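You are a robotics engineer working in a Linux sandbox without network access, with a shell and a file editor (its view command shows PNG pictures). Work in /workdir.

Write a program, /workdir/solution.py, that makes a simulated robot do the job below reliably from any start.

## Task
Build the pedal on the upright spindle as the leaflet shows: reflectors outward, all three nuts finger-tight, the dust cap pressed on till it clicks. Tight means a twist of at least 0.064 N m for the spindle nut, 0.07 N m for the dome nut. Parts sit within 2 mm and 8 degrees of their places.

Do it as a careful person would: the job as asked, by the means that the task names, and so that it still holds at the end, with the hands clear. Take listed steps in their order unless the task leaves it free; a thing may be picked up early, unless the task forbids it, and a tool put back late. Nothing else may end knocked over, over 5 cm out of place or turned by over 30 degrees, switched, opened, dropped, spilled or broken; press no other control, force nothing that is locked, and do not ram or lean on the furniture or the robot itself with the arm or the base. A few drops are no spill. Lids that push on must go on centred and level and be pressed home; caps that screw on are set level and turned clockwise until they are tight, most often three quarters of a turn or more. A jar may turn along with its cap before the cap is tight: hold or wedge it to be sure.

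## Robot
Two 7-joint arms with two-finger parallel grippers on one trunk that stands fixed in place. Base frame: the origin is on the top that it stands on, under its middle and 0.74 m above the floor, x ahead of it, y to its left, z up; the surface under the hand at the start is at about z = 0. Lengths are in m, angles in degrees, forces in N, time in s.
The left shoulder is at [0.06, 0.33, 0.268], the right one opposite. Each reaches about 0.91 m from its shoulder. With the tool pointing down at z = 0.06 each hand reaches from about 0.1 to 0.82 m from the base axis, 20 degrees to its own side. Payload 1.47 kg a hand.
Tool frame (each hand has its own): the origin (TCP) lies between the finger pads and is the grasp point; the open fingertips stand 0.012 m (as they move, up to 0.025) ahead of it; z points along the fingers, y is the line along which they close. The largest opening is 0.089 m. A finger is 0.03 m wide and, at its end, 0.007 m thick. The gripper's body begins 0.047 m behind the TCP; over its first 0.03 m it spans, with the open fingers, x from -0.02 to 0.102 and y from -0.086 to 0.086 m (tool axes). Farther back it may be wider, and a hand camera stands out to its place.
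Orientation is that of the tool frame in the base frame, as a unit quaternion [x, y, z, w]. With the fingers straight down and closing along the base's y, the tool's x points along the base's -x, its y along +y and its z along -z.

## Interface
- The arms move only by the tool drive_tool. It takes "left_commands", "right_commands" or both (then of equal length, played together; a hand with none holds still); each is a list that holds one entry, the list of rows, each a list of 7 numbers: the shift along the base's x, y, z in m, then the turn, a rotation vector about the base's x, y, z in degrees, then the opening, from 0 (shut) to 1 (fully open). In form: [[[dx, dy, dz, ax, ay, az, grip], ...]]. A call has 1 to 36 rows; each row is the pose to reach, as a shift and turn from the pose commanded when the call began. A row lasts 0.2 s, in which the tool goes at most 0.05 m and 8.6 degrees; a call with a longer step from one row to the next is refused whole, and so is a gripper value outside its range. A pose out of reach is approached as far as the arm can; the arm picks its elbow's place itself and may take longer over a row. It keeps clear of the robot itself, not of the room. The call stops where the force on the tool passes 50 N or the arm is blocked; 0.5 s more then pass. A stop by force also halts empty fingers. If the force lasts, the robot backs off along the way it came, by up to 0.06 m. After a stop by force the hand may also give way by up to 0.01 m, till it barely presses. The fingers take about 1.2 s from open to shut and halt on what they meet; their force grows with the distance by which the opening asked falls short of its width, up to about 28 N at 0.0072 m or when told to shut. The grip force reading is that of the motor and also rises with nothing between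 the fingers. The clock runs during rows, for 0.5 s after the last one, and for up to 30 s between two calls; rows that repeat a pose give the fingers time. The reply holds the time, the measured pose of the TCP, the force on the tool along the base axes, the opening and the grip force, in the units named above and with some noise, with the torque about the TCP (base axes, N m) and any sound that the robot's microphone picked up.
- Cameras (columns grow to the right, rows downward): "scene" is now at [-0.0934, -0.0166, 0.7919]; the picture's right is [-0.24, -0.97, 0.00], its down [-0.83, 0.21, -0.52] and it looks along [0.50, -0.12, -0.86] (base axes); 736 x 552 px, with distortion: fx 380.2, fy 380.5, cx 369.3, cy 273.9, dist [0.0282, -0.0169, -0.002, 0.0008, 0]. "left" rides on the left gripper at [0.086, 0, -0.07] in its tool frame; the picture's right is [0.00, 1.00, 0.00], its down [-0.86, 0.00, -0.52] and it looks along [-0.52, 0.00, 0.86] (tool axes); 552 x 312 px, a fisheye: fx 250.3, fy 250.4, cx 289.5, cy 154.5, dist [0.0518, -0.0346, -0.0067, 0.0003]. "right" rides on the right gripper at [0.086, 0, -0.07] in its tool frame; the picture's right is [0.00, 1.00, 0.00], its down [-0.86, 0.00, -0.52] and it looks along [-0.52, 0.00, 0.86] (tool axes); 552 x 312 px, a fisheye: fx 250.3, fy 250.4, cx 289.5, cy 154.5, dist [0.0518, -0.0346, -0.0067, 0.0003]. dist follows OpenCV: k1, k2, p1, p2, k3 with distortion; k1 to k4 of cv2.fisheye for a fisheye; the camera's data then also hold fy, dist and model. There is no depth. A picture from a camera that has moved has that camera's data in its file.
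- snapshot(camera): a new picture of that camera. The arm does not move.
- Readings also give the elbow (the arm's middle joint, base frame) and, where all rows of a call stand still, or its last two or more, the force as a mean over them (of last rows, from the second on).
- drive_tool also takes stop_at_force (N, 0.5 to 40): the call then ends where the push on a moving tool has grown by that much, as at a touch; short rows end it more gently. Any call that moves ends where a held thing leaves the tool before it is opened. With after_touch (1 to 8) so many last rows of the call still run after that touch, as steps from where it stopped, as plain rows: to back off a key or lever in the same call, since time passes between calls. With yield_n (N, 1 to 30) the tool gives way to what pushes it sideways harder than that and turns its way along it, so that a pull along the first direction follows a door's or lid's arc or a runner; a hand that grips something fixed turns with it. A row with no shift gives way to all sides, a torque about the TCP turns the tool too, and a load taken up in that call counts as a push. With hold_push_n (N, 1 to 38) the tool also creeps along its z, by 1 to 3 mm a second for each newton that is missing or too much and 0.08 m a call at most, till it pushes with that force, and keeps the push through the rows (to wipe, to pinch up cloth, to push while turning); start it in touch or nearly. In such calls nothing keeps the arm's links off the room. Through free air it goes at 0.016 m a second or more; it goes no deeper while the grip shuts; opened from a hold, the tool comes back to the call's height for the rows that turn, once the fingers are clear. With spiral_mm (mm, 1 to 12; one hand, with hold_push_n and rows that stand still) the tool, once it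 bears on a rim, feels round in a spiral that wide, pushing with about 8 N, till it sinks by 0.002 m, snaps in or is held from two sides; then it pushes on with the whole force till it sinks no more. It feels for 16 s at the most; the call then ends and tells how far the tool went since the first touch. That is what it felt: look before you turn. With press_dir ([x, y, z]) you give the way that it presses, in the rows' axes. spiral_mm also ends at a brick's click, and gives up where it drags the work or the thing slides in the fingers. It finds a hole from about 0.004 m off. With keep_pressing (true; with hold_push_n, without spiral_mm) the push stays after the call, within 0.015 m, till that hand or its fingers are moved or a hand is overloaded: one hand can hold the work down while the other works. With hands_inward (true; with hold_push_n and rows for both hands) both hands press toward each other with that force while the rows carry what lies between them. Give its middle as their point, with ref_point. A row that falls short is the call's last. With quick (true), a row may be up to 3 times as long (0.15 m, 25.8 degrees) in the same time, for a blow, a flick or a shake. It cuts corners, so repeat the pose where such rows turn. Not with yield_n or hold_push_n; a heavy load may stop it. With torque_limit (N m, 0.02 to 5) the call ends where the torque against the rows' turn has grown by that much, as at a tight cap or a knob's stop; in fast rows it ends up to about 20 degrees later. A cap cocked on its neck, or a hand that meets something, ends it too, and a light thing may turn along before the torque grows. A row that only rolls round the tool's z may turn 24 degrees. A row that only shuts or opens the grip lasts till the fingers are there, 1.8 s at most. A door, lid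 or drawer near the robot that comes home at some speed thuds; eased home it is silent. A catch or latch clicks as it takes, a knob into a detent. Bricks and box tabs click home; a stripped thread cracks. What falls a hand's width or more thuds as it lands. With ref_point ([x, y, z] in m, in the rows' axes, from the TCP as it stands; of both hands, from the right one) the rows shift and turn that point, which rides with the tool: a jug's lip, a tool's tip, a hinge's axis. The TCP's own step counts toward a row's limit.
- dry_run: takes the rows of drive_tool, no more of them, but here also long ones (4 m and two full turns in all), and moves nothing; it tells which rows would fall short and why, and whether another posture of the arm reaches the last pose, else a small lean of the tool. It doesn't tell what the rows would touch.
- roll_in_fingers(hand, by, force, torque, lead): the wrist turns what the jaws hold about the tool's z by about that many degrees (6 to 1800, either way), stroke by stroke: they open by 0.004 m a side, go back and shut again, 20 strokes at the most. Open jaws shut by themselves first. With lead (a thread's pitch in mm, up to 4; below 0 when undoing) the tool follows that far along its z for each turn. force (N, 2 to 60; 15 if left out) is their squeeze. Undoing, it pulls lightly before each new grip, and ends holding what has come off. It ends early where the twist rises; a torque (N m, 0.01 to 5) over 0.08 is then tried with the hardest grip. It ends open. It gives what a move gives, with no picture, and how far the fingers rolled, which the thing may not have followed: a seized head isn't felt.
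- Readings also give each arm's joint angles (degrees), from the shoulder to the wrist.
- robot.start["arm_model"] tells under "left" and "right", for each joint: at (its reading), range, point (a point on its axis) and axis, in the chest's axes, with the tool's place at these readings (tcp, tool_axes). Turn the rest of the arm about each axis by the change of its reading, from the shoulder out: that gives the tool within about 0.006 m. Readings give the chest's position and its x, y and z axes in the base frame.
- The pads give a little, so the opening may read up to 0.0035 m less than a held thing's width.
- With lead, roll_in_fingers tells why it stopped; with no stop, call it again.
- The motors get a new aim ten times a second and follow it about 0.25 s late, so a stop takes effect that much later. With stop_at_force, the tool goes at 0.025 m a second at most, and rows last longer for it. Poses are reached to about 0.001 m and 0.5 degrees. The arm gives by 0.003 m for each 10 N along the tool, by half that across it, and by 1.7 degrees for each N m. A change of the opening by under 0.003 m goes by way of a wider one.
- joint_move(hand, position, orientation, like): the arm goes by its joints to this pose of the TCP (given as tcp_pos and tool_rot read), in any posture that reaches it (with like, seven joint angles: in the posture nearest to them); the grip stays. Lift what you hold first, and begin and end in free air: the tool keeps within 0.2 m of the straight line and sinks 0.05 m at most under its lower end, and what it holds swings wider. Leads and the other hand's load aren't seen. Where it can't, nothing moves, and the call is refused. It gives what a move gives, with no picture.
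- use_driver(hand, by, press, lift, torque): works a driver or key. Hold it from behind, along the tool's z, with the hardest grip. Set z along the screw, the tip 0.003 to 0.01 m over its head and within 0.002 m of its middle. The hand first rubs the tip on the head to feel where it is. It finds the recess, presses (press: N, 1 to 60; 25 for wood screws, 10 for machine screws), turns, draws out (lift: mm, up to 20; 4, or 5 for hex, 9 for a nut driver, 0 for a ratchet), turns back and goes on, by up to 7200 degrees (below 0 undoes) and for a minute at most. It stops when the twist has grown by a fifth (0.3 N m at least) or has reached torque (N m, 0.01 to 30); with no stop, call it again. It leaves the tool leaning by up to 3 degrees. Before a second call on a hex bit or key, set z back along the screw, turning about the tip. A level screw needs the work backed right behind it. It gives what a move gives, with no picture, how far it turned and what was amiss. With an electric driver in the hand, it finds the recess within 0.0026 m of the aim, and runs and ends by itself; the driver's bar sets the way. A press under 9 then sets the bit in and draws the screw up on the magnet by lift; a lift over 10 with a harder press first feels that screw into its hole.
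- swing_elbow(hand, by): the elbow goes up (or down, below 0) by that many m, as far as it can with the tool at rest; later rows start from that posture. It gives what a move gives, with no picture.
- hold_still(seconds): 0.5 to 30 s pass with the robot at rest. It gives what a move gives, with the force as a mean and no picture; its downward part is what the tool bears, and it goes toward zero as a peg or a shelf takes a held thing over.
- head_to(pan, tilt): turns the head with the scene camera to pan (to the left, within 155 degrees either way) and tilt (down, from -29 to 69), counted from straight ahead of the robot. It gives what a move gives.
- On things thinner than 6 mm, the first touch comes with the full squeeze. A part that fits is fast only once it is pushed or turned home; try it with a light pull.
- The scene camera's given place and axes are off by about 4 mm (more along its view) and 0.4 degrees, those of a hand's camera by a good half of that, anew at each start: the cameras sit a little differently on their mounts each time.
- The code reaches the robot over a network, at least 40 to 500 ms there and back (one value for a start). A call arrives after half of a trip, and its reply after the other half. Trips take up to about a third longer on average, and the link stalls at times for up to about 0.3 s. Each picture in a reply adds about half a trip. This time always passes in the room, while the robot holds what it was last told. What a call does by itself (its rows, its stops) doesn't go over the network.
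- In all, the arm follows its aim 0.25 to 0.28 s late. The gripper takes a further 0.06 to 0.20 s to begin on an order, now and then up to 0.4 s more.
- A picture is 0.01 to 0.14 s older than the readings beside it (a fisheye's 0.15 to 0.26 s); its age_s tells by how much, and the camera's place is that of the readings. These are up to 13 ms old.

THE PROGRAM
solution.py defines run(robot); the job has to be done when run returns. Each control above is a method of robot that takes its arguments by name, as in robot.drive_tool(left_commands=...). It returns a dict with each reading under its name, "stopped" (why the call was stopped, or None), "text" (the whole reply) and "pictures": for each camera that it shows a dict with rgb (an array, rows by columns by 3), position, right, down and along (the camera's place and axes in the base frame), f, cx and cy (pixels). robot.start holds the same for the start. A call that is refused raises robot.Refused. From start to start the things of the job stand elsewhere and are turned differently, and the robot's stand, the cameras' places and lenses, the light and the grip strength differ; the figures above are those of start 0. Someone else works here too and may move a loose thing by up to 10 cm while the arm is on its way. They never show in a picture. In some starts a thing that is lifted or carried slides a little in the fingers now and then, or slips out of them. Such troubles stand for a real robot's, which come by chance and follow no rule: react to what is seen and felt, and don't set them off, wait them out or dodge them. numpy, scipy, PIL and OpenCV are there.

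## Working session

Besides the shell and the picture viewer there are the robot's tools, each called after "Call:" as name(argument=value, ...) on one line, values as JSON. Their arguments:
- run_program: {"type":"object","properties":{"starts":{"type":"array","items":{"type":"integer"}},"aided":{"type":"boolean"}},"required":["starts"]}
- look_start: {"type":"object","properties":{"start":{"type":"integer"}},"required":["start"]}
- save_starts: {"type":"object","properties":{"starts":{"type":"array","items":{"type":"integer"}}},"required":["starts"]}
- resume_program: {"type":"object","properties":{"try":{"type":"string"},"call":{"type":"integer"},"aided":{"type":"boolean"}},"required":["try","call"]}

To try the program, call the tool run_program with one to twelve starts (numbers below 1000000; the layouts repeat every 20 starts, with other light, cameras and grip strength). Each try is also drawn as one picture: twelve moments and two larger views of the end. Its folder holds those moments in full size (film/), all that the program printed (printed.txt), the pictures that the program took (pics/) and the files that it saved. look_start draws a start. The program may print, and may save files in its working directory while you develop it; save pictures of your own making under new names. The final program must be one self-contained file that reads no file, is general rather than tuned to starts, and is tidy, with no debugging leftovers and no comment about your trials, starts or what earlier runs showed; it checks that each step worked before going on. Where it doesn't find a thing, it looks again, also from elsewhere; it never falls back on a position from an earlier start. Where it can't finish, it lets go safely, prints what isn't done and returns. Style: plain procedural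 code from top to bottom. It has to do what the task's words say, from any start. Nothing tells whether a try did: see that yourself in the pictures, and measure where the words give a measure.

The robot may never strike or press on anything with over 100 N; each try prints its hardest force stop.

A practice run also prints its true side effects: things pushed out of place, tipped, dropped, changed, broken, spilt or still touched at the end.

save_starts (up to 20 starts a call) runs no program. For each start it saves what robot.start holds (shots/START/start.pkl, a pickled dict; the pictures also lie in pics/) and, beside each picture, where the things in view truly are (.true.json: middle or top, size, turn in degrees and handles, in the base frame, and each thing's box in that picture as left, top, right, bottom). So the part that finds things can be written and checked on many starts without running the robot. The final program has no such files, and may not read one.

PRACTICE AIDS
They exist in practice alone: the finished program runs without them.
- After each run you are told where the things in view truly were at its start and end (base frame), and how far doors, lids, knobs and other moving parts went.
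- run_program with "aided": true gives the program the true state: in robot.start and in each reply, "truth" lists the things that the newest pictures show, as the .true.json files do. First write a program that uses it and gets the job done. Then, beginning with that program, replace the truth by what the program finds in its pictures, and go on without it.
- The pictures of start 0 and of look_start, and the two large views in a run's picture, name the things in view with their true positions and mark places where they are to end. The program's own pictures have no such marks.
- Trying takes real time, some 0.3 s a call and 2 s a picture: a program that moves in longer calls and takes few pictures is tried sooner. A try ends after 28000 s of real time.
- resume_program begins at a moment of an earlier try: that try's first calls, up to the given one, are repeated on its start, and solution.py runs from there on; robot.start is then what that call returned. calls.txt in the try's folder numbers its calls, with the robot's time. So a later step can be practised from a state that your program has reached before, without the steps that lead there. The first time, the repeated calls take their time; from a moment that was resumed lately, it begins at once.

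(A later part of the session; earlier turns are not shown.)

```bash
cd /workdir; cat src/f_hand.py
```

```text
# ---------------------------------------------------------------- picking up and putting down

FINGER_ROOM = 9.0


def grips_for(part, holds, heights=None):
    """The grips that the holds allow, raised where the fingertips would meet the ground or the map of heights."""
    ground = part.pose @ inverse(part.rest.pose)
    floor = min(ground[2, 3], BOARD_TOP)
    for way in holds:
        tip = tip_length(way.width)
        for yaw, lean, offset in product(way.yaws, way.leans, way.offsets):
            pose = ground @ turn(z=yaw) @ hand_pose([way.ahead, 0, way.height], 0, lean) @ shift(-offset, 0, way.depth - tip)
            if heights is None:
                short = max(0.0, floor + 0.8 - apply(pose, [(-16, 0, tip), (16, 0, tip)])[:, 2].min())
            else:
                points = apply(pose, hand_points(round(way.width + FINGER_ROOM)))
                short = max(0.0, np.max(heights[cells(points)] + 0.8 - points[:, 2]))
            if short < way.give:
                yield SimpleNamespace(pose=shift(z=short) @ pose, width=way.width, opening=way.opening, tip=way.tip,
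                                      on_ground=short > 0 or way.opening > 0,
                                      point=np.array([offset, 0, tip - way.depth]), then=[],
                                      cost=abs(lean - way.leans[0]) * way.fuss + abs(offset - way.offsets[0]) / 30
                                      + 10 * abs(pose[2, 1]) + short / way.depth + 8 * (way.opening > 0))


def safest(maps, options, opening, least):
    """Of the options, each with a pose, a cost and the poses that follow, the best one that is clear and within reach."""
    ranked = []
    for option in options:
        known, unknown = clearances(maps, apply(option.pose, load_points(opening(option))))
        if known >= least and unknown >= least - 1:
            cost = option.cost + wrist_cost(option.pose) + sum(map(limit_cost, option.then)) - known - 0.7 * unknown
            ranked.append((cost, len(ranked), option))
    refused, everything = [], obstacles()
    for _, _, option in sorted(ranked):
        poses = [option.pose, *option.then]
        if len(refused) < 20 and not any(is_alike(pose, other) for pose in poses for other in refused):
            beyond = next((pose for pose in poses if not proven_route(everything, pose)), None)
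            if beyond is None:
                return option
            refused.append(beyond)
    return None


def best_grip(part, holds, least, failed, place=None):
    """The safest grip that hasn't failed; given a place, only one with which the part can be brought there."""
    maps = obstacles(without=part)
    options = [grip for grip in grips_for(part, holds, maps[0][0] if least == 1 else None)
               if not any(is_alike(grip.pose, pose) for pose in failed)]
    if place is not None and part.rest is part.kind.rests[0]:
        for grip in options:
            grip.then = [place @ inverse(part.pose) @ grip.pose]
    return safest(maps, options, lambda grip: grip.width + FINGER_ROOM, least)


def roomy_grips(maps, part, pose, holds):
    """The hand's poses for grips that would have ample room if the part lay at the pose."""
    for grip in grips_for(SimpleNamespace(pose=pose, rest=part.rest), holds):
        if min(clearances(maps, apply(grip.pose, hand_points(round(grip.width + FINGER_ROOM))))) > 2:
            yield grip.pose


def forget(part):
    room.parts = [other for other in room.parts if other is not part]


def look_closely(part):
    """Measures how the part rests from near views; returns the views, or None if it isn't there any more."""
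    middle = middle_of(part)
    top = apply(part.pose, part.kind.shape.corners)[:, 2].max()
    angle = bearing((part.pose @ inverse(part.rest.pose))[:3, 0])
    views = []
    for height in (60, 25):
        views += views_of(np.array([*middle[:2], top - 1]), 3, height)
        best, *others = sorted((examine(views, part.kind, way, middle[:2], angle, 4) for way in part.kind.rests),
                               key=lambda seen: -seen.match * (1.1 if seen.rest is part.kind.rests[0] else 1))
        if best.match < 0.4 or all(other.match < 0.8 * best.match for other in others):
            break
    under, known = cells(apply(best.pose, part.kind.shape.corners)), obstacles(without=part)[0]
    on_uneven_ground = known[3][under].max() > known[0][under].min() + 2
    if best.match > 0.25 and on_uneven_ground and best.pose[2, 3] < 15 + best.rest.pose[2, 3]:
        let_lean(views, best)
    if best.match < 0.55:
        room.mistakes.append(part)
        return None
    part.rest, part.pose, part.match = best.rest, best.pose, best.match
    room.clutter = np.where(widened(heights_of([(part.kind.shape, part.pose)]), 6) > 0, np.float32(0), room.clutter)
    return views


def pick(part, grip, views):
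    """Takes the part and lifts it clear."""
    set_opening(grip.width + FINGER_ROOM)
    travel(hover(obstacles(), grip.pose, arm.opening))
    view = look()
    seen = refit(views + [view], part.kind.shape, part.pose, reaches=(2.5, 1.5, 1.2),
                 lean=2 if part.kind.shape is REFLECTOR else 0.01)
    if edge_match([view], part.kind.shape, seen)[0] < 0.25 * part.kind.usual_match:
        raise Trouble(f"the {part.kind.name} is not where it was")
    goal, part.pose = (seen @ inverse(part.pose) if part.rest.period else shift(*(seen - part.pose)[:3, 3])) @ grip.pose, seen
    go(shift(z=arm.aim[2, 3] - goal[2, 3]) @ goal)
    if feel_down(arm.aim[2, 3] - goal[2, 3] - 2.5, 5, 5):
        rise(40)
        raise Trouble(f"a finger met something beside the {part.kind.name}")
    settle(shift(z=1.5 * grip.on_ground) @ goal, grip.point, 0.6)
    on_ground = grip.on_ground and feel_down(5, 2, 0.5)
    closing = shift(z=0.5 * (on_ground and not grip.opening)) @ arm.aim
    empty = drive([closing] * 4, [arm.opening] + [grip.opening] * 3)
    if empty or not max(grip.width - 4, grip.opening + 0.8) < gap() < grip.width + 2.5:
        set_opening(grip.width + FINGER_ROOM)
        rise(40)
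        raise Trouble(f"the fingers missed the {part.kind.name}")
    drift = inverse(measured()) @ goal
    along, _, down = apply(drift, grip.point) - grip.point
    pitch = turn_between(np.eye(4), drift)[1]
    part.in_hand = shift(along, 0, down) @ about(grip.point, turn(y=pitch)) @ inverse(goal) @ part.pose
    part.grip, part.gap, arm.held = grip, gap(), part
    forget(part)
    rise(12, 4)
    go(hover(obstacles(), arm.aim, gap()))
    see_held(look())


def see_held(view):
    """Measures how the held part sits in the fingers; a large change is put down to a slide along them."""
    part = arm.held
    shape, point = part.kind.shape, part.grip.point

    def fitted(held, spreads):
        pose = fit([view], shape, lambda x, y, z, *spin: view.tool @ shift(x, y, z) @ about(point, turn(*spin)) @ held,
                   spreads, (2.5, 1.5, 1.2))
        return edge_match([view], shape, pose)[0], pose

    match, pose = fitted(part.in_hand, [0.15, 0.15, 0.15, 0.2, 0.3, 0.5])
    pitches = np.arange(-15, 16, 1.5) if height_of(part.kind) > 30 else [0]
    tilted = [view.tool @ about(point, turn(y=pitch)) @ part.in_hand for pitch in pitches]
    rough = best_match([view], shape, tilted, -np.outer(np.arange(-2, min(22, height_of(part.kind) + 1), 0.5), UP))[1]
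    slid_match, slid = fitted(inverse(view.tool) @ rough, [0.5, 0.3, 1, 0.3, 1, 0.5])
    if slid_match > 1.2 * match + 0.05:
        match, pose = slid_match, slid
    if match > 0.15:
        part.in_hand = inverse(view.tool) @ pose
    return match


def let_go():
    arm.held = None
    set_opening(gap() + FINGER_ROOM)


def free_spots(maps):
    """Spots of bare table with much room round them, well within reach and away from the spindle."""
    room_round = ndimage.distance_transform_edt(np.maximum(maps[0][0], maps[1][0]) < 1) * MAP_STEP
    spots = plane(MAP_LOW, MAP_HIGH, MAP_STEP, 0)
    reach = np.linalg.norm(spots - arm.base, axis=-1)
    fair = ((reach > 190) & (reach < 520) & (spots[..., 0] > 130) & (spots[..., 0] < 480) & (spots[..., 1] > -560)
            & (spots[..., 1] < 90) & (np.linalg.norm(spots - room.stand[:3, 3], axis=-1) > 100))
    return [(size, spots[tuple(cell)]) for size, cell, _ in peaks([np.minimum(room_round, 90) * fair], 15, 12, 14)]


def put_down(tip=0.0):
    """Sets the held part on a free spot as it lay, or stood up by changing the hand's lean by tip.

    Where it can, it chooses a spot and turn at which the part can be gripped properly.
    """
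    maps, part = obstacles(), arm.held
    middle = apply(part.in_hand, part.kind.shape.corners.mean(0))
    options = []
    for (size, spot), yaw in product(free_spots(maps), range(0, 360, 30)):
        pose = turn(z=yaw) @ part.rest.pose @ inverse(part.in_hand) @ turn(y=tip)
        lowest = apply(pose, load_points(gap()))[:, 2].min()
        pose = shift(*(spot - apply(pose, middle))[:2], 4 - lowest) @ pose
        resting = shift(z=-4) @ pose @ part.in_hand
        then = [] if tip else list(islice(roomy_grips(maps, part, resting, part.rest.holds), 1))
        options.append(SimpleNamespace(pose=pose, then=then, cost=-size / 20))
    place = (safest(maps, [option for option in options if option.then], lambda option: gap() + FINGER_ROOM, 2)
             or safest(maps, [option for option in options if not option.then], lambda option: gap() + FINGER_ROOM, 1))
    if place is None:
        raise Trouble("there is no free spot on the table")
    travel(hover(maps, place.pose, gap()))
    see_held(look())
    lowest = apply(arm.aim, load_points(gap()))[:, 2].min()
    if not feel_down(lowest - 4, 4, 3):
        feel_down(10, 2.5, 0.6)
    part.pose = measured() @ part.in_hand
    let_go()
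    room.parts.append(part)
    go(hover(obstacles(), arm.aim, arm.opening), 15)
    if tip:
        part.rest, part.pose = part.kind.rests[0], shift(*part.pose[:2, 3]) @ turn(z=bearing(part.pose[:3, 1]) - 90)


def drag(part):
    """Presses the shut fingertips on a part that can't be gripped, and draws it toward where it can."""
    maps = obstacles(without=part)
    corners = apply(part.pose, part.kind.shape.corners)
    top = np.array([*middle_of(part)[:2], corners[:, 2].max() + 1])
    underside = top + (apply(part.pose, part.kind.shape.edges[:, 0]) - top) * [0.55, 0.55, 0]
    underside[:, 2] = corners[:, 2].min() + 2
    touches = [hand_pose(top, yaw, lean) @ shift(15 * (lean > 0), 0, -tip_length(0))
               for yaw, lean in product(ALL_ROUND, (0, 20, 40))]
    touches = [pose for pose in touches if clearances(maps, apply(pose, hand_points(0)))[0]]
    options = []
    for angle, length in product(ALL_ROUND, (20, 45, 80)):
        moves = [shift(*heading(angle) * reach) for reach in range(length, 0, -5)]
        if clearances(maps, np.vstack([apply(move, underside) for move in moves]))[0]:
            grips = roomy_grips(maps, part, moves[0] @ part.pose, part.rest.spare_holds + part.rest.holds)
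            cost = length / 30 if next(grips, None) is not None else 12 - length / 30
            for pose in touches:
                least = min(min(clearances(maps, apply(move @ pose, hand_points(0)))) for move in moves[::4])
                options += [SimpleNamespace(pose=pose, then=[moves[0] @ pose], move=moves[0],
                                            cost=cost + hand_lean(pose) / 12 - least)] * (least > 0)
    best = safest(maps, options, lambda option: 0, 1)
    if best is None:
        raise Trouble(f"the hand can't get at the {part.kind.name}")
    set_opening(0)
    travel(hover(obstacles(), best.pose, 0))
    feel_down(arm.aim[2, 3] - best.pose[2, 3] + np.ptp(corners[:, 2]), 3, 1.5)
    start = measured()
    drive(between(arm.aim, best.move @ shift(z=-1) @ arm.aim, 3), stop_at_force=6)
    part.pose = shift(*(measured() - start)[:2, 3]) @ part.pose
    ease_off(max(10.0, lift_needed(obstacles(), arm.aim, 0)))
    set_opening(FULL_OPENING)


def choose_grip(part, wanted, failed, offset, place):
    """A grip or None, and whether it is one for fitting the part; the others stand it up or move it to a free spot."""
    holds = [way for way in part.rest.holds if wanted or way.tip]
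    if offset and part.rest is part.kind.rests[0]:
        holds = [SimpleNamespace(**{**vars(way), "offsets": (offset,)}) for way in holds]
    for least in (2, 1):
        grip = best_grip(part, holds, least, failed, place)
        if grip:
            return grip, not grip.tip
        grip = best_grip(part, part.rest.spare_holds, least, failed)
        if grip:
            return grip, False
    return None, False


def confirm(part):
    """Looks closely at a part, and for it again if it has gone; returns it and the near views."""
    for _ in range(4):
        views = look_closely(part)
        if views:
            return part, views
        forget(part)
        part = search(part.kind, middle_of(part))
    raise Missing(f"a {part.kind.name} was not found")


def handle(part, wanted, offset=0, place=None):
    """Brings a part into the hand, ready for fitting, if it is wanted, or else onto a free spot."""
    failed = []
    for _ in range(7):
        part, views = confirm(part)
        if not wanted and not is_in_the_way(part):
            return part
        grip, ready = choose_grip(part, wanted, failed, offset, place)
        if grip is None:
            drag(part)
            continue
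        try:
            pick(part, grip, views)
        except Dropped:
            raise
        except Trouble as why:
            print(f"Trying again: {why}.")
            failed += [grip.pose] if "met something" in str(why) else []
            continue
        if ready:
            return part
        put_down(grip.tip)
    raise Trouble(f"the {part.kind.name} could not be picked up")


def fetch(sort, offset=0, place=None):
    part = next((part for part in room.parts if part.kind is sort), None) or search(sort, None)
    return handle(part, True, offset, place)


def free_hand():
    """After a trouble: lifts the hand clear, and sets down what it holds."""
    try:
        if arm.held is None:
            let_go()
        go(hover(obstacles(), arm.aim, gap()), 5, stop_at_force=15)
        if arm.held:
            put_down()
    except Trouble:
        let_go()
        ease_off(max(5.0, lift_needed(obstacles(), arm.aim, arm.opening)))


def is_in_the_way(part):
    """Whether the part lies where the pedal or the hand at work on it would meet it or shut it in."""
    corners = apply(part.pose, part.kind.shape.corners) - room.stand[:3, 3]
    reach = 40 if part.kind.shape is BARREL else 62 if corners[:, 2].max() > 30 else 52
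    return np.hypot(corners[:, 0], corners[:, 1]).min() < reach and not any(owner is part for *_, owner in room.holders)


def clear_round_spindle():
    for part in list(filter(is_in_the_way, room.parts)):
        handle(part, False)
```

```bash
cd /workdir; cat src/g_build.py
```

```text
# ---------------------------------------------------------------- the pedal

TUBE_TOP, ROD_TOP, TREAD_LENGTH, SLOT_MIDDLE = 119.5, 117.5, 62.0, 8.45
SEAT_HEIGHTS = {"large bearing": 36.0, "barrel": 36.0, "small bearing": 115.5, "washer": 120.7, "spindle nut": 122.6,
                "tread": 46.5, "reflector": 46.5, "end plate": 108.5, "dome nut": 111.0, "dust cap": 116.0}
SEAT_RADII = {"tread": ROD_RADIUS, "dome nut": ROD_RADIUS, "reflector": ROD_RADIUS + SLOT_MIDDLE}
CARRY_HEIGHT = SPINDLE_TOP + 22
NUT_TORQUE = 0.12
SEATED = 1.4
# For pushing a part down: the fingers' opening and yaws, how far outward of the part's middle they press, and the force.
PUSHES = {"small bearing": (10.5, ACROSS, 0, 8), "washer": (10.5, ACROSS, 0, 5), "tread": (8, ACROSS, 0, 10),
          "reflector": (0, ALONG, 3.5, 8), "end plate": (23, ACROSS, 0, 10), "dome nut": (0, ALONG, 0, 3),
          "dust cap": (0, ACROSS, 0, 20)}


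def seat_of(name, side=0):
    """Where a part belongs in the pedal's frame, whose x runs along the flange."""
    return turn(z=180 * side) @ shift(SEAT_RADII.get(name, 0.0), 0, SEAT_HEIGHTS[name])


def upright(pose):
    return shift(*pose[:3, 3]) @ turn(z=bearing(pose[:3, 0]))


def see_pedal(views, parts):
    """Measures, by these of its parts, how the pedal has turned on the spindle and how it leans in its play."""
    large = [(part.kind.shape, part.seat) for part in parts if part.kind.name in ("barrel", "tread", "end plate")]
    if not large:
        return
    shape, centred = joined(large), shift(*room.stand[:3, 3]) @ turn(z=bearing(room.pedal[:3, 0]))
    for turns in (np.arange(-6, 7, 2), np.arange(-90, 90, 3)):
        match, pose = best_match(views, shape, [centred @ turn(z=more) for more in turns], level_moves(1, 1))
        if match > 0.3:
            break
    room.pedal = fit(views, shape, lambda x, y, *lean: shift(x, y) @ about(centred[:3, 3] + 40 * UP, turn(*lean)) @ pose,
                     [0.3, 0.3, 0.5, 0.5, 5], (3, 2, 1.5, 1.2))


def tone_shown(views, sort, pose):
    """How strongly the sort's tone shows at the pose, in the view that shows it best."""
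    points = apply(pose, [sort.shape.edges[:, 0] * [scale, scale, 1] for scale in np.arange(0.5, 1, 0.1)])
    return max(np.percentile(sample(view.colour, project(view, points)) @ sort.tone[0], 92) for view in views)


def feel_seat(part):
    """Like see_seat, by the height at which the fingertips meet something."""
    part.raised = push_down(part)
    part.pose = room.pedal @ part.seat @ shift(z=part.raised)
    return part.raised > -3


def see_seat(part, count=2):
    """Looks for a part at its seat or stuck above it; notes its pose, and how far it is raised and turned."""
    sort = part.kind
    views = views_of(apply(room.pedal @ part.seat, UP * height_of(sort)), count, 50)
    others = [other for other in room.built if other is not part]
    see_pedal(views, others + [part])
    if sort.shape is DOME_NUT:
        return feel_seat(part)
    place = room.pedal @ part.seat
    blockers = solids_at(STAND_DETAIL, room.stand) + [planes for other in others
                                                      for planes in solids_at(other.kind.shape, room.pedal @ other.seat)]
    turns = np.arange(-40, 41, 10) if sort.rests[0].period in (60, 360) else [0]
    raises = np.outer(np.arange(-0.5, min(SPINDLE_TOP + 1 - part.seat[2, 3], 72), 0.5), UP)
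    rough = best_match(views, sort.shape, [place @ turn(z=yaw) for yaw in turns], raises, blockers)[1]
    part.pose = refit(views, sort.shape, rough, blockers, rise=1)
    if sort.shape is TREAD:
        part.pose = right_way_round(views, TREAD, part.pose, sort.rests[0], blockers)
    part.raised, part.turned = part.pose[2, 3] - place[2, 3], bearing((inverse(place) @ part.pose)[:3, 0])
    part.match = edge_match(views, sort.shape, part.pose, blockers=blockers)[0] / sort.usual_match
    return part.match > 0.5 and tone_shown(views, sort, part.pose) > 0.8


# ---------------------------------------------------------------- putting a part on

def foot_of_held():
    return (measured() @ arm.held.in_hand)[:3, 3]


def holding_at(point, yaw):
    """The hand's pose that has the held part upright with its foot at the point."""
    return shift(*point) @ turn(z=yaw) @ inverse(arm.held.in_hand)


def carry_over(place, yaws):
    """Brings the held part over a place, turned there by the handiest of the yaws; returns its bearing."""
    outward = (place[:3, 3] - room.stand[:3, 3]) * [1, 1, 0]
    options = []
    for yaw in bearing(place[:3, 0]) + np.array(yaws):
        pose = holding_at([*place[:2, 3], CARRY_HEIGHT], yaw)
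        options.append(SimpleNamespace(pose=pose, yaw=yaw, then=[], cost=pose[:3, 2] @ outward / 3))
    best = safest(obstacles(), options, lambda option: gap(), 1)
    if best is None:
        raise Trouble(f"the hand can't bring the {arm.held.kind.name} to its place")
    travel(best.pose)
    see_held(look())
    return best.yaw


def come_over(entry, yaw):
    go(holding_at(entry + 8 * UP, yaw), 10)
    see_held(look())
    go(holding_at(entry + 2 * UP, yaw), 4)


def find_way_in(entry, yaw, depth=3.0, force=2.0, twists=(0,), tries=40):
    """Sets the held part's foot lightly on spots ever farther round the entry, till it sinks in by that depth."""
    drift = np.zeros(3)
    for attempt in range(tries):
        spot = entry + heading(137.5 * attempt) * 0.22 * np.sqrt(attempt)
        above = holding_at(spot - drift + 1.6 * UP, yaw + twists[attempt % len(twists)])
        drive([shift(z=above[2, 3] - arm.aim[2, 3]) @ arm.aim, above])
        if attempt % 8 == 7:
            see_held(look())
        feel_down(depth + 3 + 0.3 * force, force, 0.4)
        miss = foot_of_held() - spot
        if miss[2] < -depth:
            return
        drift += 0.3 * miss * [1, 1, 0] - 0.1 * drift
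    raise Trouble(f"the {arm.held.kind.name} finds no way on")


def enter(entry, yaw, **options):
    come_over(entry, yaw)
    find_way_in(entry, yaw, **options)


def side_force():
    drive([arm.aim] * 3)
    return np.array(arm.reading["right_mean force"]) * [1, 1, 0]


def slide_down(end):
    """Lowers the held part till its foot is at end; where it catches, it feels round in a spiral for the way on."""
    middle, caught = foot_of_held(), 0
    for _ in range(20):
        left = foot_of_held()[2] - end
        if left < 1:
            return
        if feel_down(left - 4, 5, 3) if left > 7 and not caught else feel_down(min(left + 0.3, 7), 5, 0.6):
            foot = foot_of_held()
            if foot[2] < end + 2:
                return
            caught += 1
            middle = middle + 0.1 * side_force()
            way = middle + 0.45 * np.sqrt(caught - 1) * heading(137.5 * caught) - foot
            drive([shift(z=1.5) @ arm.aim, shift(*way[:2], 1.5) @ arm.aim])
        elif caught:
            middle, caught = foot_of_held(), 0
    if foot_of_held()[2] > end + 8:
        raise Trouble(f"the {arm.held.kind.name} sticks on its way down")


def slide_fingers_to(level):
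    """Lowers the held part till the fingertips are at that level."""
    slide_down(foot_of_held()[2] + level - apply(measured(), hand_points(round(gap())))[:, 2].min())


def leave_on():
    """Lets go, and lifts the hand clear of the pedal."""
    let_go()
    lowest = apply(arm.aim, hand_points(round(arm.opening)))[:, 2].min()
    rise(max(5.0, SPINDLE_TOP + 22 - lowest), 10)


def thread_on_spindle(sort, yaws, force):
    """Fetches a part and brings it onto the spindle's tip; returns its bearing."""
    fetch(sort)
    yaw = carry_over(room.stand @ turn(z=90), yaws)
    enter(apply(room.stand, UP * SPINDLE_TOP), yaw, force=force)
    go(holding_at([*room.stand[:2, 3], foot_of_held()[2]], yaw))
    return yaw


# ---------------------------------------------------------------- working on what is on

def lower_to(pose, opening):
    """Comes down on a pose with the fingers at that opening; tells whether they touched something."""
    set_opening(opening)
    start = shift(z=max(0.0, SPINDLE_TOP + 22 + tip_length(opening) - pose[2, 3])) @ pose
    travel(hover(obstacles(), start, opening))
    return feel_down(arm.aim[2, 3] - pose[2, 3], 4, 2)


def push_down(part, force=None):
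    """Presses on a part with the fingertips on both sides of what it slides on; returns how far it is over its seat."""
    opening, yaws, outward, usual_force = PUSHES[part.kind.name]
    top = apply(room.pedal @ part.seat, [outward, 0, height_of(part.kind)])
    poses = [hand_pose(top + UP * tip_length(opening), bearing(room.pedal[:3, 0]) + yaw) for yaw in yaws]
    lower_to(min(poses, key=wrist_cost), opening)
    press(force or usual_force, 10)
    raised = measured()[2, 3] - tip_length(opening) - top[2]
    ease_off(SPINDLE_TOP + 30 - top[2])
    return raised


def push_home(part):
    if push_down(part) > SEATED:
        raise Trouble(f"the {part.kind.name} doesn't go down to its seat")


def take_hold(sort, pose):
    """Grips a part that is on the spindle or on a rod."""
    resting = SimpleNamespace(pose=upright(pose), rest=sort.rests[0])
    grip = min(grips_for(resting, resting.rest.holds), key=lambda grip: wrist_cost(grip.pose))
    if lower_to(grip.pose, grip.width + FINGER_ROOM):
        raise Trouble(f"a finger met something beside the {sort.name}")
    set_opening(0)


def turn_by(sort, pose, angle):
    take_hold(sort, pose)
    go(about(pose[:3, 3], turn(z=angle)) @ arm.aim)
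    leave_on()


def shake_barrel(pose):
    """Leads the barrel round in its play, so that it and its bearings drop into each other, and leaves it centred."""
    take_hold(KINDS["barrel"], pose)
    centred = shift(*(room.stand[:3, 3] - apply(pose, UP * 68))[:2]) @ arm.aim
    drive([shift(*heading(angle) * min(0.9, (900 - angle) / 300)) @ centred for angle in range(0, 901, 45)])
    leave_on()


# ---------------------------------------------------------------- the steps

def fit_large_bearing(part):
    """It slides the last of its way, which is too long for the fingers."""
    thread_on_spindle(part.kind, ALL_ROUND, 4)
    slide_down(68)
    leave_on()


def mend_large_bearing(part):
    """Nothing: the barrel takes it along to its seat."""


def fit_barrel(part):
    yaw = thread_on_spindle(part.kind, ACROSS, 3)
    slide_down(part.seat[2, 3])
    settle(holding_at([*room.stand[:2, 3], foot_of_held()[2] + 0.3], yaw), apply(arm.held.in_hand, UP * 30), 0.3)
    room.pedal = shift(*room.stand[:3, 3]) @ turn(z=yaw)
    leave_on()


def mend_barrel(part):
    shake_barrel(part.pose)


def fit_small_bearing(part):
    thread_on_spindle(part.kind, ALL_ROUND, 5)
    slide_fingers_to(TUBE_TOP + 0.5)
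    leave_on()
    mend_small_bearing(part)


def mend_small_bearing(part):
    for _ in range(4):
        if push_down(part) < SEATED:
            return
        shake_barrel(room.pedal @ seat_of("barrel"))
    raise Trouble("the small bearing doesn't go into the barrel")


def fit_washer(part):
    thread_on_spindle(part.kind, ALL_ROUND, 2)
    slide_fingers_to(TUBE_TOP + 1.5)
    leave_on()


def fit_spindle_nut(part):
    fetch(part.kind)
    entry = apply(room.stand, UP * SPINDLE_TOP)
    come_over(entry, carry_over(room.stand, ALL_ROUND))
    feel_down(5, 2.5, 0.4)
    for _ in range(8):
        miss = (entry - foot_of_held()) * [1, 1, 0]
        if np.linalg.norm(miss) < 0.7:
            break
        drive([shift(z=2) @ arm.aim, shift(*0.5 * miss + 2 * UP) @ arm.aim])
        feel_down(5, 2.5, 0.4)
    too_high = measured()[2, 3] - tip_length(gap()) - foot_of_held()[2] - 1
    if too_high > 1:
        arm.held = None
        drive([arm.aim] + [shift(z=-too_high) @ arm.aim] * 3, [gap() + 4] * 3 + [0])
    tighten_spindle_nut()


def mend_spindle_nut(part):
    take_hold(part.kind, shift(*room.stand[:2, 3] - part.pose[:2, 3]) @ part.pose)
    tighten_spindle_nut()


def tighten_spindle_nut():
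    arm.held = None
    for _ in range(6):
        arm.reading = ask("roll_in_fingers", hand="right", by=1800, lead=1.25, force=15, torque=NUT_TORQUE)
        arm.aim, arm.opening = measured(), gap()
        if arm.reading["stopped"] or gap() < 18:
            break
    if "torque asked for" not in (arm.reading["stopped"] or "") or gap() < 18:
        raise Trouble("the spindle nut didn't come tight")
    rise(30, 10)


def fit_tread(part):
    place = room.pedal @ part.seat
    fetch(part.kind, place=shift(z=CARRY_HEIGHT - place[2, 3]) @ upright(place))
    enter(apply(place, UP * (ROD_TOP - part.seat[2, 3])), carry_over(place, [0]), force=3)
    slide_down(part.seat[2, 3])
    leave_on()


def is_askew(part):
    return part.kind.shape is TREAD and abs(part.turned) > 4


def mend_tread(part):
    if is_askew(part):
        turn_by(part.kind, part.pose, -part.turned)
    if part.raised > 1:
        push_home(part)


def check_tread(tread):
    """Squares a built tread if it has turned on its rod."""
    for _ in range(3):
        if not see_seat(tread, 3) or not is_askew(tread):
            return
        turn_by(tread.kind, tread.pose, -tread.turned)
    see_seat(tread, 3)


def fit_reflector(part):
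    tread = next(other for other in room.built if other.kind.shape is TREAD and other.seat[0, 3] * part.seat[0, 3] > 0)
    check_tread(tread)
    place = tread.pose @ shift(SLOT_MIDDLE)
    fetch(part.kind)
    enter(apply(place, UP * TREAD_LENGTH), carry_over(place, ACROSS))
    slide_fingers_to(ROD_TOP + 1.5)
    leave_on()


def fit_end_plate(part):
    for tread in [other for other in room.built if other.kind.shape is TREAD]:
        check_tread(tread)
    fetch(part.kind)
    enter(apply(room.pedal, UP * TUBE_TOP), carry_over(room.pedal @ part.seat, ACROSS), depth=4.5, force=3,
          twists=(0, 0.8, -0.8))
    slide_down(part.seat[2, 3])
    leave_on()
    push_home(part)


def stroke_for(seat):
    """The hand's yaw in the middle of a stroke, and the nut's offset in the fingers that keeps them off the barrel."""
    place = room.pedal @ seat
    outward = bearing(place[:3, 0])
    return min([(outward, 8), (outward + 180, -8)], key=lambda way: abs(wrist_roll_at(hand_pose(place[:3, 3], way[0]))))


def on_dome_nut(foot, yaw, offset):
    """The hand's pose with the nut between its fingertips."""
    return hand_pose(foot + UP * (2.5 + tip_length(12)), yaw) @ shift(-offset)


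def fit_dome_nut(part):
    place = room.pedal @ part.seat
    middle, offset = stroke_for(part.seat)
    start = middle + 60 - bearing(place[:3, 0]) - hand_yaw(inverse(fetch(part.kind, offset).in_hand))
    enter(apply(place, UP * (ROD_TOP - part.seat[2, 3])), carry_over(place, [start]), depth=1.3, force=2.5)
    tighten_dome_nut(foot_of_held(), middle, offset)


def mend_dome_nut(part):
    middle, offset = stroke_for(part.seat)
    if lower_to(on_dome_nut(part.pose[:3, 3], middle + 60, offset), 17):
        raise Trouble("a finger met something beside the dome nut")
    set_opening(0)
    tighten_dome_nut(part.pose[:3, 3].copy(), middle, offset)


def tighten_dome_nut(foot, middle, offset):
    """Turns the gripped nut by a third of a turn a stroke, till it has withstood the torque twice running."""
    arm.held, stops = None, 0
    for stroke in range(32):
        step = 4 if stops else 8
        sweep = [about(foot, turn(z=-angle)) @ arm.aim for angle in range(step, 121, step)]
        stop = drive(sweep, torque_limit=NUT_TORQUE, **({"hold_push_n": 2} if stroke < 3 else {}))
        if gap() < 9:
            raise Dropped("the fingers lost the dome nut")
        stops = stops + 1 if "torque grew" in (stop or "") else 0
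        turned = wrap(middle + 60 - hand_yaw(measured()))
        note_stroke(stroke, stop, foot)
        if stops > 1 and turned < 45:
            set_opening(16)
            return rise(40, 10)
        foot[2] = max(foot[2] - 0.8 * turned / 360, SEAT_HEIGHTS["dome nut"] - 0.5)
        back = between_yaws(middle + 60 - turned, middle + 60)
        poses = [arm.aim] + [on_dome_nut(foot, yaw, offset) for yaw in [*back, back[-1], back[-1]]]
        drive(poses, [16] * (len(poses) - 1) + [0])
    raise Trouble("the dome nut didn't come tight")


def between_yaws(start, end):
    return np.linspace(start, end, int(abs(end - start) / 8) + 2)[1:]


def note_stroke(*values):
    pass


def fit_dust_cap(part):
    across = -hand_yaw(inverse(fetch(part.kind).in_hand))
    yaw = carry_over(room.pedal, [across, across + 180])
    come_over(apply(room.stand, UP * SPINDLE_TOP), yaw)
    arm.heard = ""
    slide_down(TUBE_TOP + 1)
    find_way_in(apply(room.stand, UP * TUBE_TOP), yaw, 1.2, 4)
    leave_on()
    mend_dust_cap(part)


def mend_dust_cap(part):
    for force in (None, 36):
        if push_down(part, force) < SEATED and "snap" in arm.heard:
            return
    raise Trouble("the dust cap didn't click home")


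STEPS = [("large bearing", 0, fit_large_bearing, mend_large_bearing), ("barrel", 0, fit_barrel, mend_barrel),
         ("small bearing", 0, fit_small_bearing, mend_small_bearing), ("washer", 0, fit_washer, push_home),
         ("spindle nut", 0, fit_spindle_nut, mend_spindle_nut),
         ("tread", 0, fit_tread, mend_tread), ("tread", 1, fit_tread, mend_tread),
         ("reflector", 0, fit_reflector, push_home), ("reflector", 1, fit_reflector, push_home),
         ("end plate", 0, fit_end_plate, push_home),
         ("dome nut", 0, fit_dome_nut, mend_dome_nut), ("dome nut", 1, fit_dome_nut, mend_dome_nut),
         ("dust cap", 0, fit_dust_cap, mend_dust_cap)]


def carry_out(name, side, fit_it, mend):
    """Fits a part and checks it at its seat; mends or repeats what has gone wrong."""
    part = SimpleNamespace(kind=KINDS[name], seat=seat_of(name, side))
    action, mended = fit_it, 0
    for _ in range(7):
        trouble = None
        try:
            if not room.built:
                clear_round_spindle()
            action(part)
        except Trouble as why:
            print(f"Trying again: {why}.")
            trouble = why
            free_hand()
            if action is fit_it and not isinstance(why, Missing) and is_on_table(part.kind):
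                continue
        mended += not trouble and action is mend
        if not see_seat(part) and not see_seat(part, 4) and (trouble or is_on_table(part.kind)):
            if isinstance(trouble, Missing):
                raise trouble
            action = fit_it
        elif not trouble and (mended > 1 or part.raised < SEATED + 0.6 * mended and not is_askew(part)):
            room.built.append(part)
            return
        else:
            action = mend
    raise Trouble(f"the {name} could not be fitted")


def square_pedal():
    """Turns the finished pedal back along the stand."""
    plate = next(part for part in room.built if part.kind.shape is END_PLATE)
    for _ in range(3):
        angle = wrap(bearing(room.stand[:3, 1]) - bearing(room.pedal[:3, 0]), 180)
        if abs(angle) < 3:
            return
        turn_by(plate.kind, room.pedal @ plate.seat, angle)
        see_seat(plate)


def park_left_hand():
    start = measured("left")
    poses = between(start, hand_pose([250, 450, 350], 30))
    arm.reading = ask("drive_tool", left_commands=[rows_for(start, poses, [FULL_OPENING] * len(poses))])


def run(robot):
    arm.robot, arm.reading, arm.held = robot, robot.start, None
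    arm.aim, arm.opening = measured(), FULL_OPENING
    arm.base = np.array(robot.start["arm_model"]["right"]["point"][0]) * 1000
    try:
        park_left_hand()
        survey()
        for step in STEPS:
            carry_out(*step)
        square_pedal()
        print("The pedal is built.")
    except Trouble as why:
        left = ", ".join(name for name, *_ in STEPS[len(room.built):]) or "squaring the pedal"
        print(f"Not done: {left}, because {why}.")
        if room.stand is not None:
            free_hand()
    ease_off(max(5.0, SURVEY_HEIGHT - arm.aim[2, 3]))
```

```bash
cd /workdir; cat dev/log.py dev/lib.py dev/mk.sh dev/sum.py dev/show.sh dev/pv.py dev/inject.py; ls runs | tail -20
```

```text
# ======================================================== DEV LOGGING
import pickle, time, copy, traceback, os
np.set_printoptions(linewidth=220, suppress=True, precision=1)
D = SimpleNamespace(stack=[], n=0, truth=[], t0=time.time(), tone=0, cap=2700)
TN={'end plate':'pedal end plate','barrel':'pedal barrel','tread':'rubber tread','reflector':'amber reflector','washer':'brass washer'}
_print=print
LOG=open('log.txt','w')
def P(*a): _print('%6.1f'%arm.reading['time_s'], ' '*len(D.stack), *a, file=LOG, flush=True)
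def print(*a): P('PRINT',*a); _print('%.0f'%arm.reading['time_s'],*a,flush=True)
def tru(name, near):
    c=[t for t in D.truth if t['name']==TN.get(name,name)]
    if not c: return ''
    t=min(c,key=lambda t:np.linalg.norm(np.array(t['centre'])*1000-near))
    return 'true-bel %s yaw %s tilt %s'%(np.round(np.array(t['centre'])*1000-near,1),t['yaw'],t['tilt'])
def mid(shape,pose): return apply(pose,(shape.corners.min(0)+shape.corners.max(0))/2)
def heldinfo():
    h=arm.held
    if not h: return ''
    p=measured()@h.in_hand
    return 'foot %s %s'%(p[:3,3],tru(h.kind.name,mid(h.kind.shape,p)))
class Spy:
    def __init__(s,r): s.r=r; s.start=r.start; s.Refused=r.Refused
    def __getattr__(s,n):
        def f(**k):
            if time.time()-D.t0>D.cap: raise SystemError('dev time cap')
            r=getattr(s.r,n)(**k)
            if r.get('truth'): D.truth=r['truth']
            if n=='snapshot': D.pic=r['pictures']['right']
            elif n=='dry_run':
                if 'right hand would fall short' in r: P('   dry:',r['right hand would fall short'][:130])
            else:
                extra={a:b for a,b in r.items() if not a.startswith(('left','right','chest','head','text','time','truth','pict','stopped','arm_model'))}
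                opts={a:b for a,b in k.items() if not a.endswith('commands') and a not in('hand','press_dir')}
                if r['stopped'] or extra or 'hold_push_n' in k or n!='drive_tool' or getattr(D,'verbose',0):
                    old=arm.reading; before=measured()[:3,3]; arm.reading=r
                    P('  >',n if n!='drive_tool' else '',opts,(r['stopped'] or '').replace('(right hand): the force on the tool changed','force').replace('stopped in ','')[:(13 if 'force on the tool changed' in (r['stopped'] or '') else 90)],extra or '','z %.1f'%measured()[2,3],'side',(measured()[:3,3]-before)[:2],'F',r['right_ft_force'],'T',r['right_wrist_torque'],'gap %.1f'%gap(),heldinfo())
                    arm.reading=old
            return r
        return f
def plain(p): return dict(kind=p.kind.name,rest=[r is getattr(p,'rest',p.kind.rests[0]) for r in p.kind.rests].index(True),**{k:getattr(p,k) for k in('pose','seat','in_hand','gap') if hasattr(p,k)},point=p.grip.point if hasattr(p,'grip') else None)
def wrapf(name,after=None,show=True):
    f=globals()[name]
    def g(*a,**k):
        if show: P(name,*[x for x in a if isinstance(x,(str,int,float))])
        D.stack.append(name)
        try: r=f(*a,**k)
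        except Trouble as e: P('TROUBLE',e) if not getattr(e,'said',0) else 0; e.said=1; raise
        finally: D.stack.pop()
        if after: after(r,*a,**k)
        return r
    g.__name__=name
    globals()[name]=g
def after_look(v):
    pickle.dump(dict(pic=D.pic,tool=v.tool,gap=v.opening,stack=list(D.stack),mount=camera.mount,offset=camera.offset,level=0.0,table=camera.table_colour,truth=D.truth,time=arm.reading['time_s'],
        held=plain(arm.held) if arm.held else None,parts=[plain(p) for p in room.parts],built=[plain(p) for p in room.built],stand=room.stand,pedal=room.pedal,leaflets=room.leaflets,holders=[(s is PEG,p) for s,p,o in room.holders]),open('view%03d.pkl'%D.n,'wb'))
    D.n+=1
wrapf('look',after_look,False)
def restno(p): return ['','L','L2'][[r is p.rest for r in p.kind.rests].index(True)]
def after_survey(r):
    P('mount',camera.mount[:3,3],'offset',camera.offset,'stand',room.stand[:3,3],'yaw %.1f'%bearing(room.stand[:3,0]),'leaflets',len(room.leaflets),'real %d cpu %d'%(time.time()-D.t0,time.process_time()))
    P('; '.join('%s %d %d %.2f %s'%(p.kind.name,*middle_of(p)[:2],p.match,restno(p)) for p in room.parts))
    pickle.dump((room.boards,room.clutter),open('maps%03d.pkl'%D.n,'wb'))
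wrapf('survey',after_survey)
wrapf('take_stock',after_survey)
_drive=drive
def drive(poses,openings=None,**k):
    was=arm.opening; r=_drive(poses,openings,**k)
    if openings and openings[-1]==0 and was>0 and 'pick' in D.stack: P('  shut gap %.1f'%gap(),'z %.1f'%measured()[2,3],r or '',arm.reading['right_gripper_force'])
    return r
wrapf('look_closely',lambda r,p:P(' close',p.kind.name,'views',D.n-(len(r) if r else 3),'n',len(r or ()),'NOT THERE' if not r else '',middle_of(p),'yaw %.0f'%bearing(p.pose[:3,0]),restno(p),'tilt %.0f'%np.degrees(np.arccos(min(1,(p.pose@inverse(p.rest.pose))[2,2]))),'match %.2f'%p.match,tru(p.kind.name,middle_of(p))),False)
wrapf('best_grip',lambda g,*a:P(' grip',None if g is None else 'yaw %.0f lean %.0f point %s roll %.0f clear %s'%(hand_yaw(g.pose),hand_lean(g.pose),g.point,wrist_roll_at(g.pose),clearances(obstacles(a[0]),apply(g.pose,load_points(g.width+FINGER_ROOM))))),False)
wrapf('pick',lambda r,*a:P(' picked gap %.1f'%gap(),'lean',turn_between(a[0].rest.pose,turn(z=-bearing((a[0].pose@inverse(a[0].rest.pose))[:3,0]))@a[0].pose)[:2],heldinfo()),False)
_ts=tone_shown
def tone_shown(*a): D.tone=_ts(*a); return D.tone
wrapf('see_seat',lambda r,p,count=2:P(' seat view',D.n-count,p.kind.name,'THERE' if r else 'ABSENT','pedal %.1f'%bearing(room.pedal[:3,0]),apply(room.pedal,[0,0,119])[:2]-room.stand[:2,3],'match %.2f tone %.2f raised %.1f turned %.1f off'%(getattr(p,'match',0),D.tone,p.raised,getattr(p,'turned',0)),(inverse(room.pedal@p.seat)@p.pose)[:2,3],tru(p.kind.name,mid(p.kind.shape,p.pose))),False)
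_sh=see_held
def see_held(v):
    old=arm.held.in_hand; m=_sh(v); new=arm.held.in_hand
    P('  held view',D.n-1,'%.2f'%m,'d',new[:3,3]-old[:3,3],'rot',turn_between(old,new),heldinfo()); return m
wrapf('find_way_in',lambda r,p,*a,**k:P(' in',foot_of_held()-p,heldinfo()),False)
wrapf('slide_down',lambda r,*a,**k:P(' slid',heldinfo()),False)
wrapf('push_down',lambda r,*a:P(' pushed %.1f'%r))
for n in ('search','put_down','drag','square_pedal','turn_by','shake_barrel','free_hand','clear_round_spindle'): wrapf(n)
for n in [n for n in globals() if n.startswith(('fit_','mend_'))]: wrapf(n)
STEPS=[(a,c,globals()[f.__name__],globals()[m.__name__]) for a,c,f,m in STEPS]
def note_stroke(k,stop,axis):
    if k%6==0 or stop:
        T=arm.reading['right_wrist_torque'];F=arm.reading['right_ft_force']; g=gap()
        if D.truth: look()
        P('  stroke',k,'axis',axis,'F',F,'T',T,'gap %.1f'%g,tru('dome nut',axis),'| barrel',tru('barrel',apply(room.pedal,[0,0,77.7])))
_run=run
def run(robot):
    try: _run(Spy(robot))
    except Exception: print(traceback.format_exc()[-900:])
    print('END real %d cpu %d'%(time.time()-D.t0,time.process_time()))
import glob,pickle,sys,os,time
from PIL import Image
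from scipy.optimize import least_squares
exec(''.join(open(f).read() for f in sorted(glob.glob('/workdir/src/*.py'))))
def save(name,im,sc=1):
    im=np.clip(im,0,255).astype('uint8')
    if sc!=1: im=cv2.resize(im,None,fx=sc,fy=sc,interpolation=cv2.INTER_CUBIC if sc>1 else cv2.INTER_AREA)
    Image.fromarray(im).save('/workdir/pics/'+name+'.png')
def tile(ims,cols):
    ims=[np.repeat(i[...,None],3,2) if i.ndim==2 else i for i in ims]
    h=max(i.shape[0] for i in ims);w=max(i.shape[1] for i in ims)
    ims=[np.pad(i,((0,h-i.shape[0]+2),(0,w-i.shape[1]+2),(0,0))) for i in ims]
    while len(ims)%cols: ims.append(ims[0]*0)
    return np.vstack([np.hstack(ims[i:i+cols]) for i in range(0,len(ims),cols)])
import json
def dataset(s,n=None):
    d=pickle.load(open(glob.glob(f'/workdir/runs/01[56]_start{s}/survey.pkl')[0],'rb'))
    camera.table_colour=None; camera.mount=np.eye(4); camera.offset=np.zeros(3)
    if 'arm' in globals(): arm.base=np.array([60.,-330,0])
    V=[make_view(*o) for o in d['pics'][:n]]
    learn_table_colour(V[:15])
    for v in V[15:]: develop(v)
    T={}
    for c in('scene','left','right'):
        for t in json.load(open(f'/workdir/shots/{s}/pics/000_{c}.true.json'))['things']: T[(t['name'],tuple(np.round(t['centre'],2)))]=t
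    for t in d['truth']: T[(t['name'],tuple(np.round(t['centre'],2)))]=t
    return V,list(T.values())
def overlay(v,things,centre,w=60,px=300,blockers=()):
    """upright crop round centre (w mm wide) with the shapes' edges"""
    c=eye(v); d=np.array(centre,float)-c; D=np.linalg.norm(d); d/=D
    r=np.cross(d,[0,0,1]); r/=np.linalg.norm(r); u=np.cross(r,d)
    s=np.linspace(-w/2,w/2,px)
    im=sample(v.rgb,project(v,np.array(centre)+s[None,:,None]*r-s[:,None,None]*u),cv2.INTER_CUBIC)
    im=np.ascontiguousarray(((im.clip(0,255)/255.)**0.7*255).astype('uint8'))
    for shape,pose in things:
        n,_,_,o=seen_edges(v,shape,pose,blockers)
        q=apply(pose,shape.edges[n,0])-c; q=q*(D/(q@d))[:,None]
        for a,b,oo in zip((q@r/w+.5)*(px-1),(.5-q@u/w)*(px-1),o): cv2.circle(im,(int(a*16),int(b*16)),13,(255,0,0) if oo else (0,255,0),-1,cv2.LINE_AA,4)
    return im.astype(float)
def rv(P): return Rotation.from_matrix(P[:3,:3]).as_rotvec(degrees=True)
def subshape(shape,test):
    return SimpleNamespace(edges=shape.edges[test(*shape.edges[:,0].T)],solids=shape.solids)
def dims(V,shape,P,test,c=(0,0,0),iso=False,usez=True,reaches=(2.5,2,1.5,1.2),blockers=()):
    sub=subshape(shape,test); out=[0]
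    ext=np.ptp(sub.edges[:,0],axis=0)
    def placed(a,b,z):
        if iso: b=a*ext[1]/ext[0]
        out[0]=(ext[0]+a,ext[1]+b,z*usez)
        return P@shift(*c)@shift(z=z*usez)@np.diag([1+a/ext[0],1+b/ext[1],1,1])@shift(*-np.array(c))
    fit(V,sub,placed,[9,9,9],reaches,blockers); return out[0]
def mkpart(d):
    k=KINDS[d['kind']]; return SimpleNamespace(**{**d,'kind':k,'rest':k.rests[d['rest']]})
def loadview(run,n):
    d=pickle.load(open(glob.glob(f'/workdir/runs/{run}/view{n:03d}.pkl')[0],'rb'))
    camera.mount,camera.table_colour,arm.level=d['mount'],d['table'],d['level']; camera.offset=d.get('offset',np.zeros(3))+UP*d['level']; arm.base=np.array([60.,-330,0])
    room.stand,room.pedal,room.leaflets=d['stand'],d['pedal'],d['leaflets']
    room.parts=[mkpart(p) for p in d['parts']]; room.built=[mkpart(p) for p in d['built']]; arm.held=mkpart(d['held']) if d['held'] else None
    v=make_view(d['pic'],d['tool'],d['gap']); v.d=d
    return v
np.set_printoptions(linewidth=220,suppress=True,precision=2)
def loadstate(run,n):
    global proven_route
    v=loadview(run,n); arm.aim=v.tool; arm.opening=v.opening
    f=[f for f in sorted(glob.glob(f'/workdir/runs/{run}/maps*.pkl')) if int(f[-7:-4])<=n][-1]
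    room.boards,room.clutter=pickle.load(open(f,'rb'))
    room.holders=[]
    for peg,p in v.d.get('holders',[]):
        own=[q for q in room.parts if np.linalg.norm(q.pose[:2,3]-p[:2,3])<3]
        room.holders.append((PEG if peg else REFLECTOR_HOLDER,p,own[0] if own else 0))
    arm.reading={'right_tcp_pos':v.tool[:3,3]/1000,'right_tool_rot':Rotation.from_matrix(v.tool[:3,:3]).as_quat(),'right_joint angles':[0]*7,'right_opening':v.opening/1000}
    proven_route=lambda *a:True
    return v
def nearpart(x,y): return min(room.parts,key=lambda p:np.linalg.norm(middle_of(p)[:2]-(x,y)))
def showmaps(p,r=60):
    m=obstacles(p); c=cells(middle_of(p)); sl=np.s_[c[0]-r:c[0]+r,c[1]-r:c[1]+r]
    return [cv2.resize(np.sqrt(h[sl][::-1,::-1])*22,(360,360),interpolation=0) for h in (m[0][0],m[1][0])]
def loadlayout(s):
    global proven_route
    d=pickle.load(open(f'/workdir/data/state{s}.pkl','rb'))
    room.parts=[mkpart(p) for p in d['parts']]; room.built=[]; room.boards,room.clutter=d['boards'],d['clutter']; room.stand=room.pedal=d['stand']; room.leaflets=d['leaflets']
    room.holders=[]; arm.base=np.array([60.,-330,0]); arm.held=None
    for peg,p in d['holders']:
        own=[q for q in room.parts if np.linalg.norm(q.pose[:2,3]-p[:2,3])<3]
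        room.holders.append((PEG if peg else REFLECTOR_HOLDER,p,own[0] if own else 0))
    T=hand_pose([350,-300,300],0); arm.aim=T; arm.opening=89
    arm.reading={'right_tcp_pos':T[:3,3]/1000,'right_tool_rot':Rotation.from_matrix(T[:3,:3]).as_quat(),'right_joint angles':[0,0,0,0,0,0,-175+wrap(bearing(T[:3,3]-arm.base))*0],'right_opening':0.089}
    proven_route=lambda *a:True
#!/bin/bash
# mk.sh [extra files...]  -> solution.py
cd /workdir; cat src/*.py "$@" > solution.py; python3 -c "import solution" && wc -l solution.py; rm -rf __pycache__
import sys,re
for r in sys.argv[1:]:
    print('==',r); n=0; line=''
    for l in open(f'/workdir/runs/{r}/log.txt'):
        w=l.split()
        if len(w)<2: continue
        if w[1].startswith('fit_'):
            if line: print(line)
            line='%s %s:'%(w[0].split('.')[0],w[1][4:]); n=0
        elif w[1]=='>' and 'stop_at_force' in l: n+=1
        elif w[1]=='picked': n=0
        elif w[1]=='in': line+=' in%d'%n; n=0
        elif w[1]=='slid': line+=' sl%d'%n; n=0
        elif w[1]=='seat':
            m=re.search(r'view \d+ (.*) (THERE|ABSENT) pedal (\S+).*match (\S+) tone (\S+) raised (\S+) turned (\S+)',l)
            line+=' [%s%s p%s m%s t%s r%s%s]'%(m[1][:3],'' if m[2]=='THERE' else ' ABSENT',m[3].split('.')[0],m[4],m[5][:3],m[6],' y'+m[7] if m[1]=='tread' else '')
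        elif w[1] in('TROUBLE',): line+=' !'+' '.join(w[2:])[:50]+'@'+w[0].split('.')[0]
        elif w[1]=='close' and ('NOT' in l or ' L' in l): line+=' close:'+('NOT' if 'NOT' in l else 'L')
        elif w[1].startswith('mend_') or w[1] in('search','put_down','push_down','turn_by','shake_barrel','take_stock','drag','INJECT','square_pedal'): line+=' '+w[1]
        elif 'torque grew' in l: line+=' T'
        elif 'heard' in l: line+=' '+re.search(r"'heard': '([^']*)'",l)[1]
        elif w[1]=='held':
            m=re.search(r'd \[([^\]]*)\] rot \[([^\]]*)\]',l); d=[float(x) for x in m[1].split()]; q=[float(x) for x in m[2].split()]
            if max(map(abs,d))>1.5 or max(map(abs,q))>2: line+=' SLIDE%s%s'%(d,q)
    print(line)
#!/bin/bash
# show.sh run_start from to
awk -v a=${2:-0} -v b=${3:-99999} '($1+0>=a && $1+0<=b) || $1+0==0' /workdir/runs/$1/log.txt | sed -e 's/  */ /g' -e 's/\[ /[/g' -e "s/{'stop_at_force': \([0-9.]*\)}/f\1/" -e 's/true-bel/tb/' -e 's/ force b* *z/ z/' | cut -c1-${4:-190}
exec(open('/workdir/dev/lib.py').read())
ims=[]
for a in sys.argv[2:]:
    r,n=a.split(':'); d=pickle.load(open(f'/workdir/runs/{r}/view{int(n):03d}.pkl','rb')); ims.append(d['pic']['rgb'].astype(float))
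save('pv',tile(ims,int(sys.argv[1])))

# ======================================================== DEV: let each part fall once on its way
D.dropped=set(); D.rng=np.random.default_rng()
_travel=travel
def travel(goal):
    import inspect
    key=len(room.built)
    if arm.held and inspect.stack()[1].function=='carry_over' and key not in D.dropped and (not SKIP or key not in SKIP):
        D.dropped.add(key)
        poses=route(obstacles(),goal)
        far=[i for i,p in enumerate(poses) if np.linalg.norm((p-goal)[:2,3])>25] or [0]
        k=int(D.rng.integers(1,max(far)+2)); name=arm.held.kind.name; g=gap(); arm.held=None
        poses=poses[:k+3]
        drive(poses,[0]*min(k-1,len(poses)-1)+[g+14]*(len(poses)-min(k-1,len(poses)-1)))
        P('INJECT',name,'at',measured()[:3,3])
        raise Dropped('dropped '+name)
    return _travel(goal)
SKIP=()
_carry=carry_out
def carry_out(name,side,*a):
    n=len(room.built)
    try: _carry(name,side,*a)
    except Trouble as e:
        print('STEP FAILED',name,e,[ (t['centre'],t['yaw'],t['tilt']) for t in D.truth if t['name']==TN.get(name,name)])
        if name in('barrel','tread','end plate'): raise
        free_hand(); room.built.append(SimpleNamespace(kind=KINDS[name],seat=seat_of(name,side)))
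_ts2=take_stock
def take_stock():
    seen={}; l=globals()['look']
    def lk():
        v=l()
        for t in D.truth:
            if t['name'] in [TN.get(k,k) for k in KINDS] and np.hypot(*(np.array(t['centre'][:2])*1000-room.stand[:2,3]))>1 : seen[t['name'],tuple(t['centre'])]=t
        return v
    globals()['look']=lk
    try: _ts2()
    finally: globals()['look']=l
    name=STEPS[len(room.built)][0]
    P('TRUTH',[(np.round(np.array(t['centre'])*1000),t['yaw'],t['tilt']) for t in seen.values() if t['name']==TN.get(name,name)])
026_start0
026_start2
026_start4
026_start8
027_start0
027_start2
027_start4
027_start8
028_start0
028_start2
028_start4
028_start8
029_start20
029_start24
029_start28
029_start8
030_start12
030_start19
030_start3
030_start9
```

```bash
cd /workdir; cp -r src bak/src_031; dev/mk.sh dev/log.py; export OMP_NUM_THREADS=1 OPENBLAS_NUM_THREADS=1; python3 dev/mock.py | tail -3
```

```text
2214 solution.py
971 The pedal is built.
973 END real 47 cpu 46
973 calls 973
```

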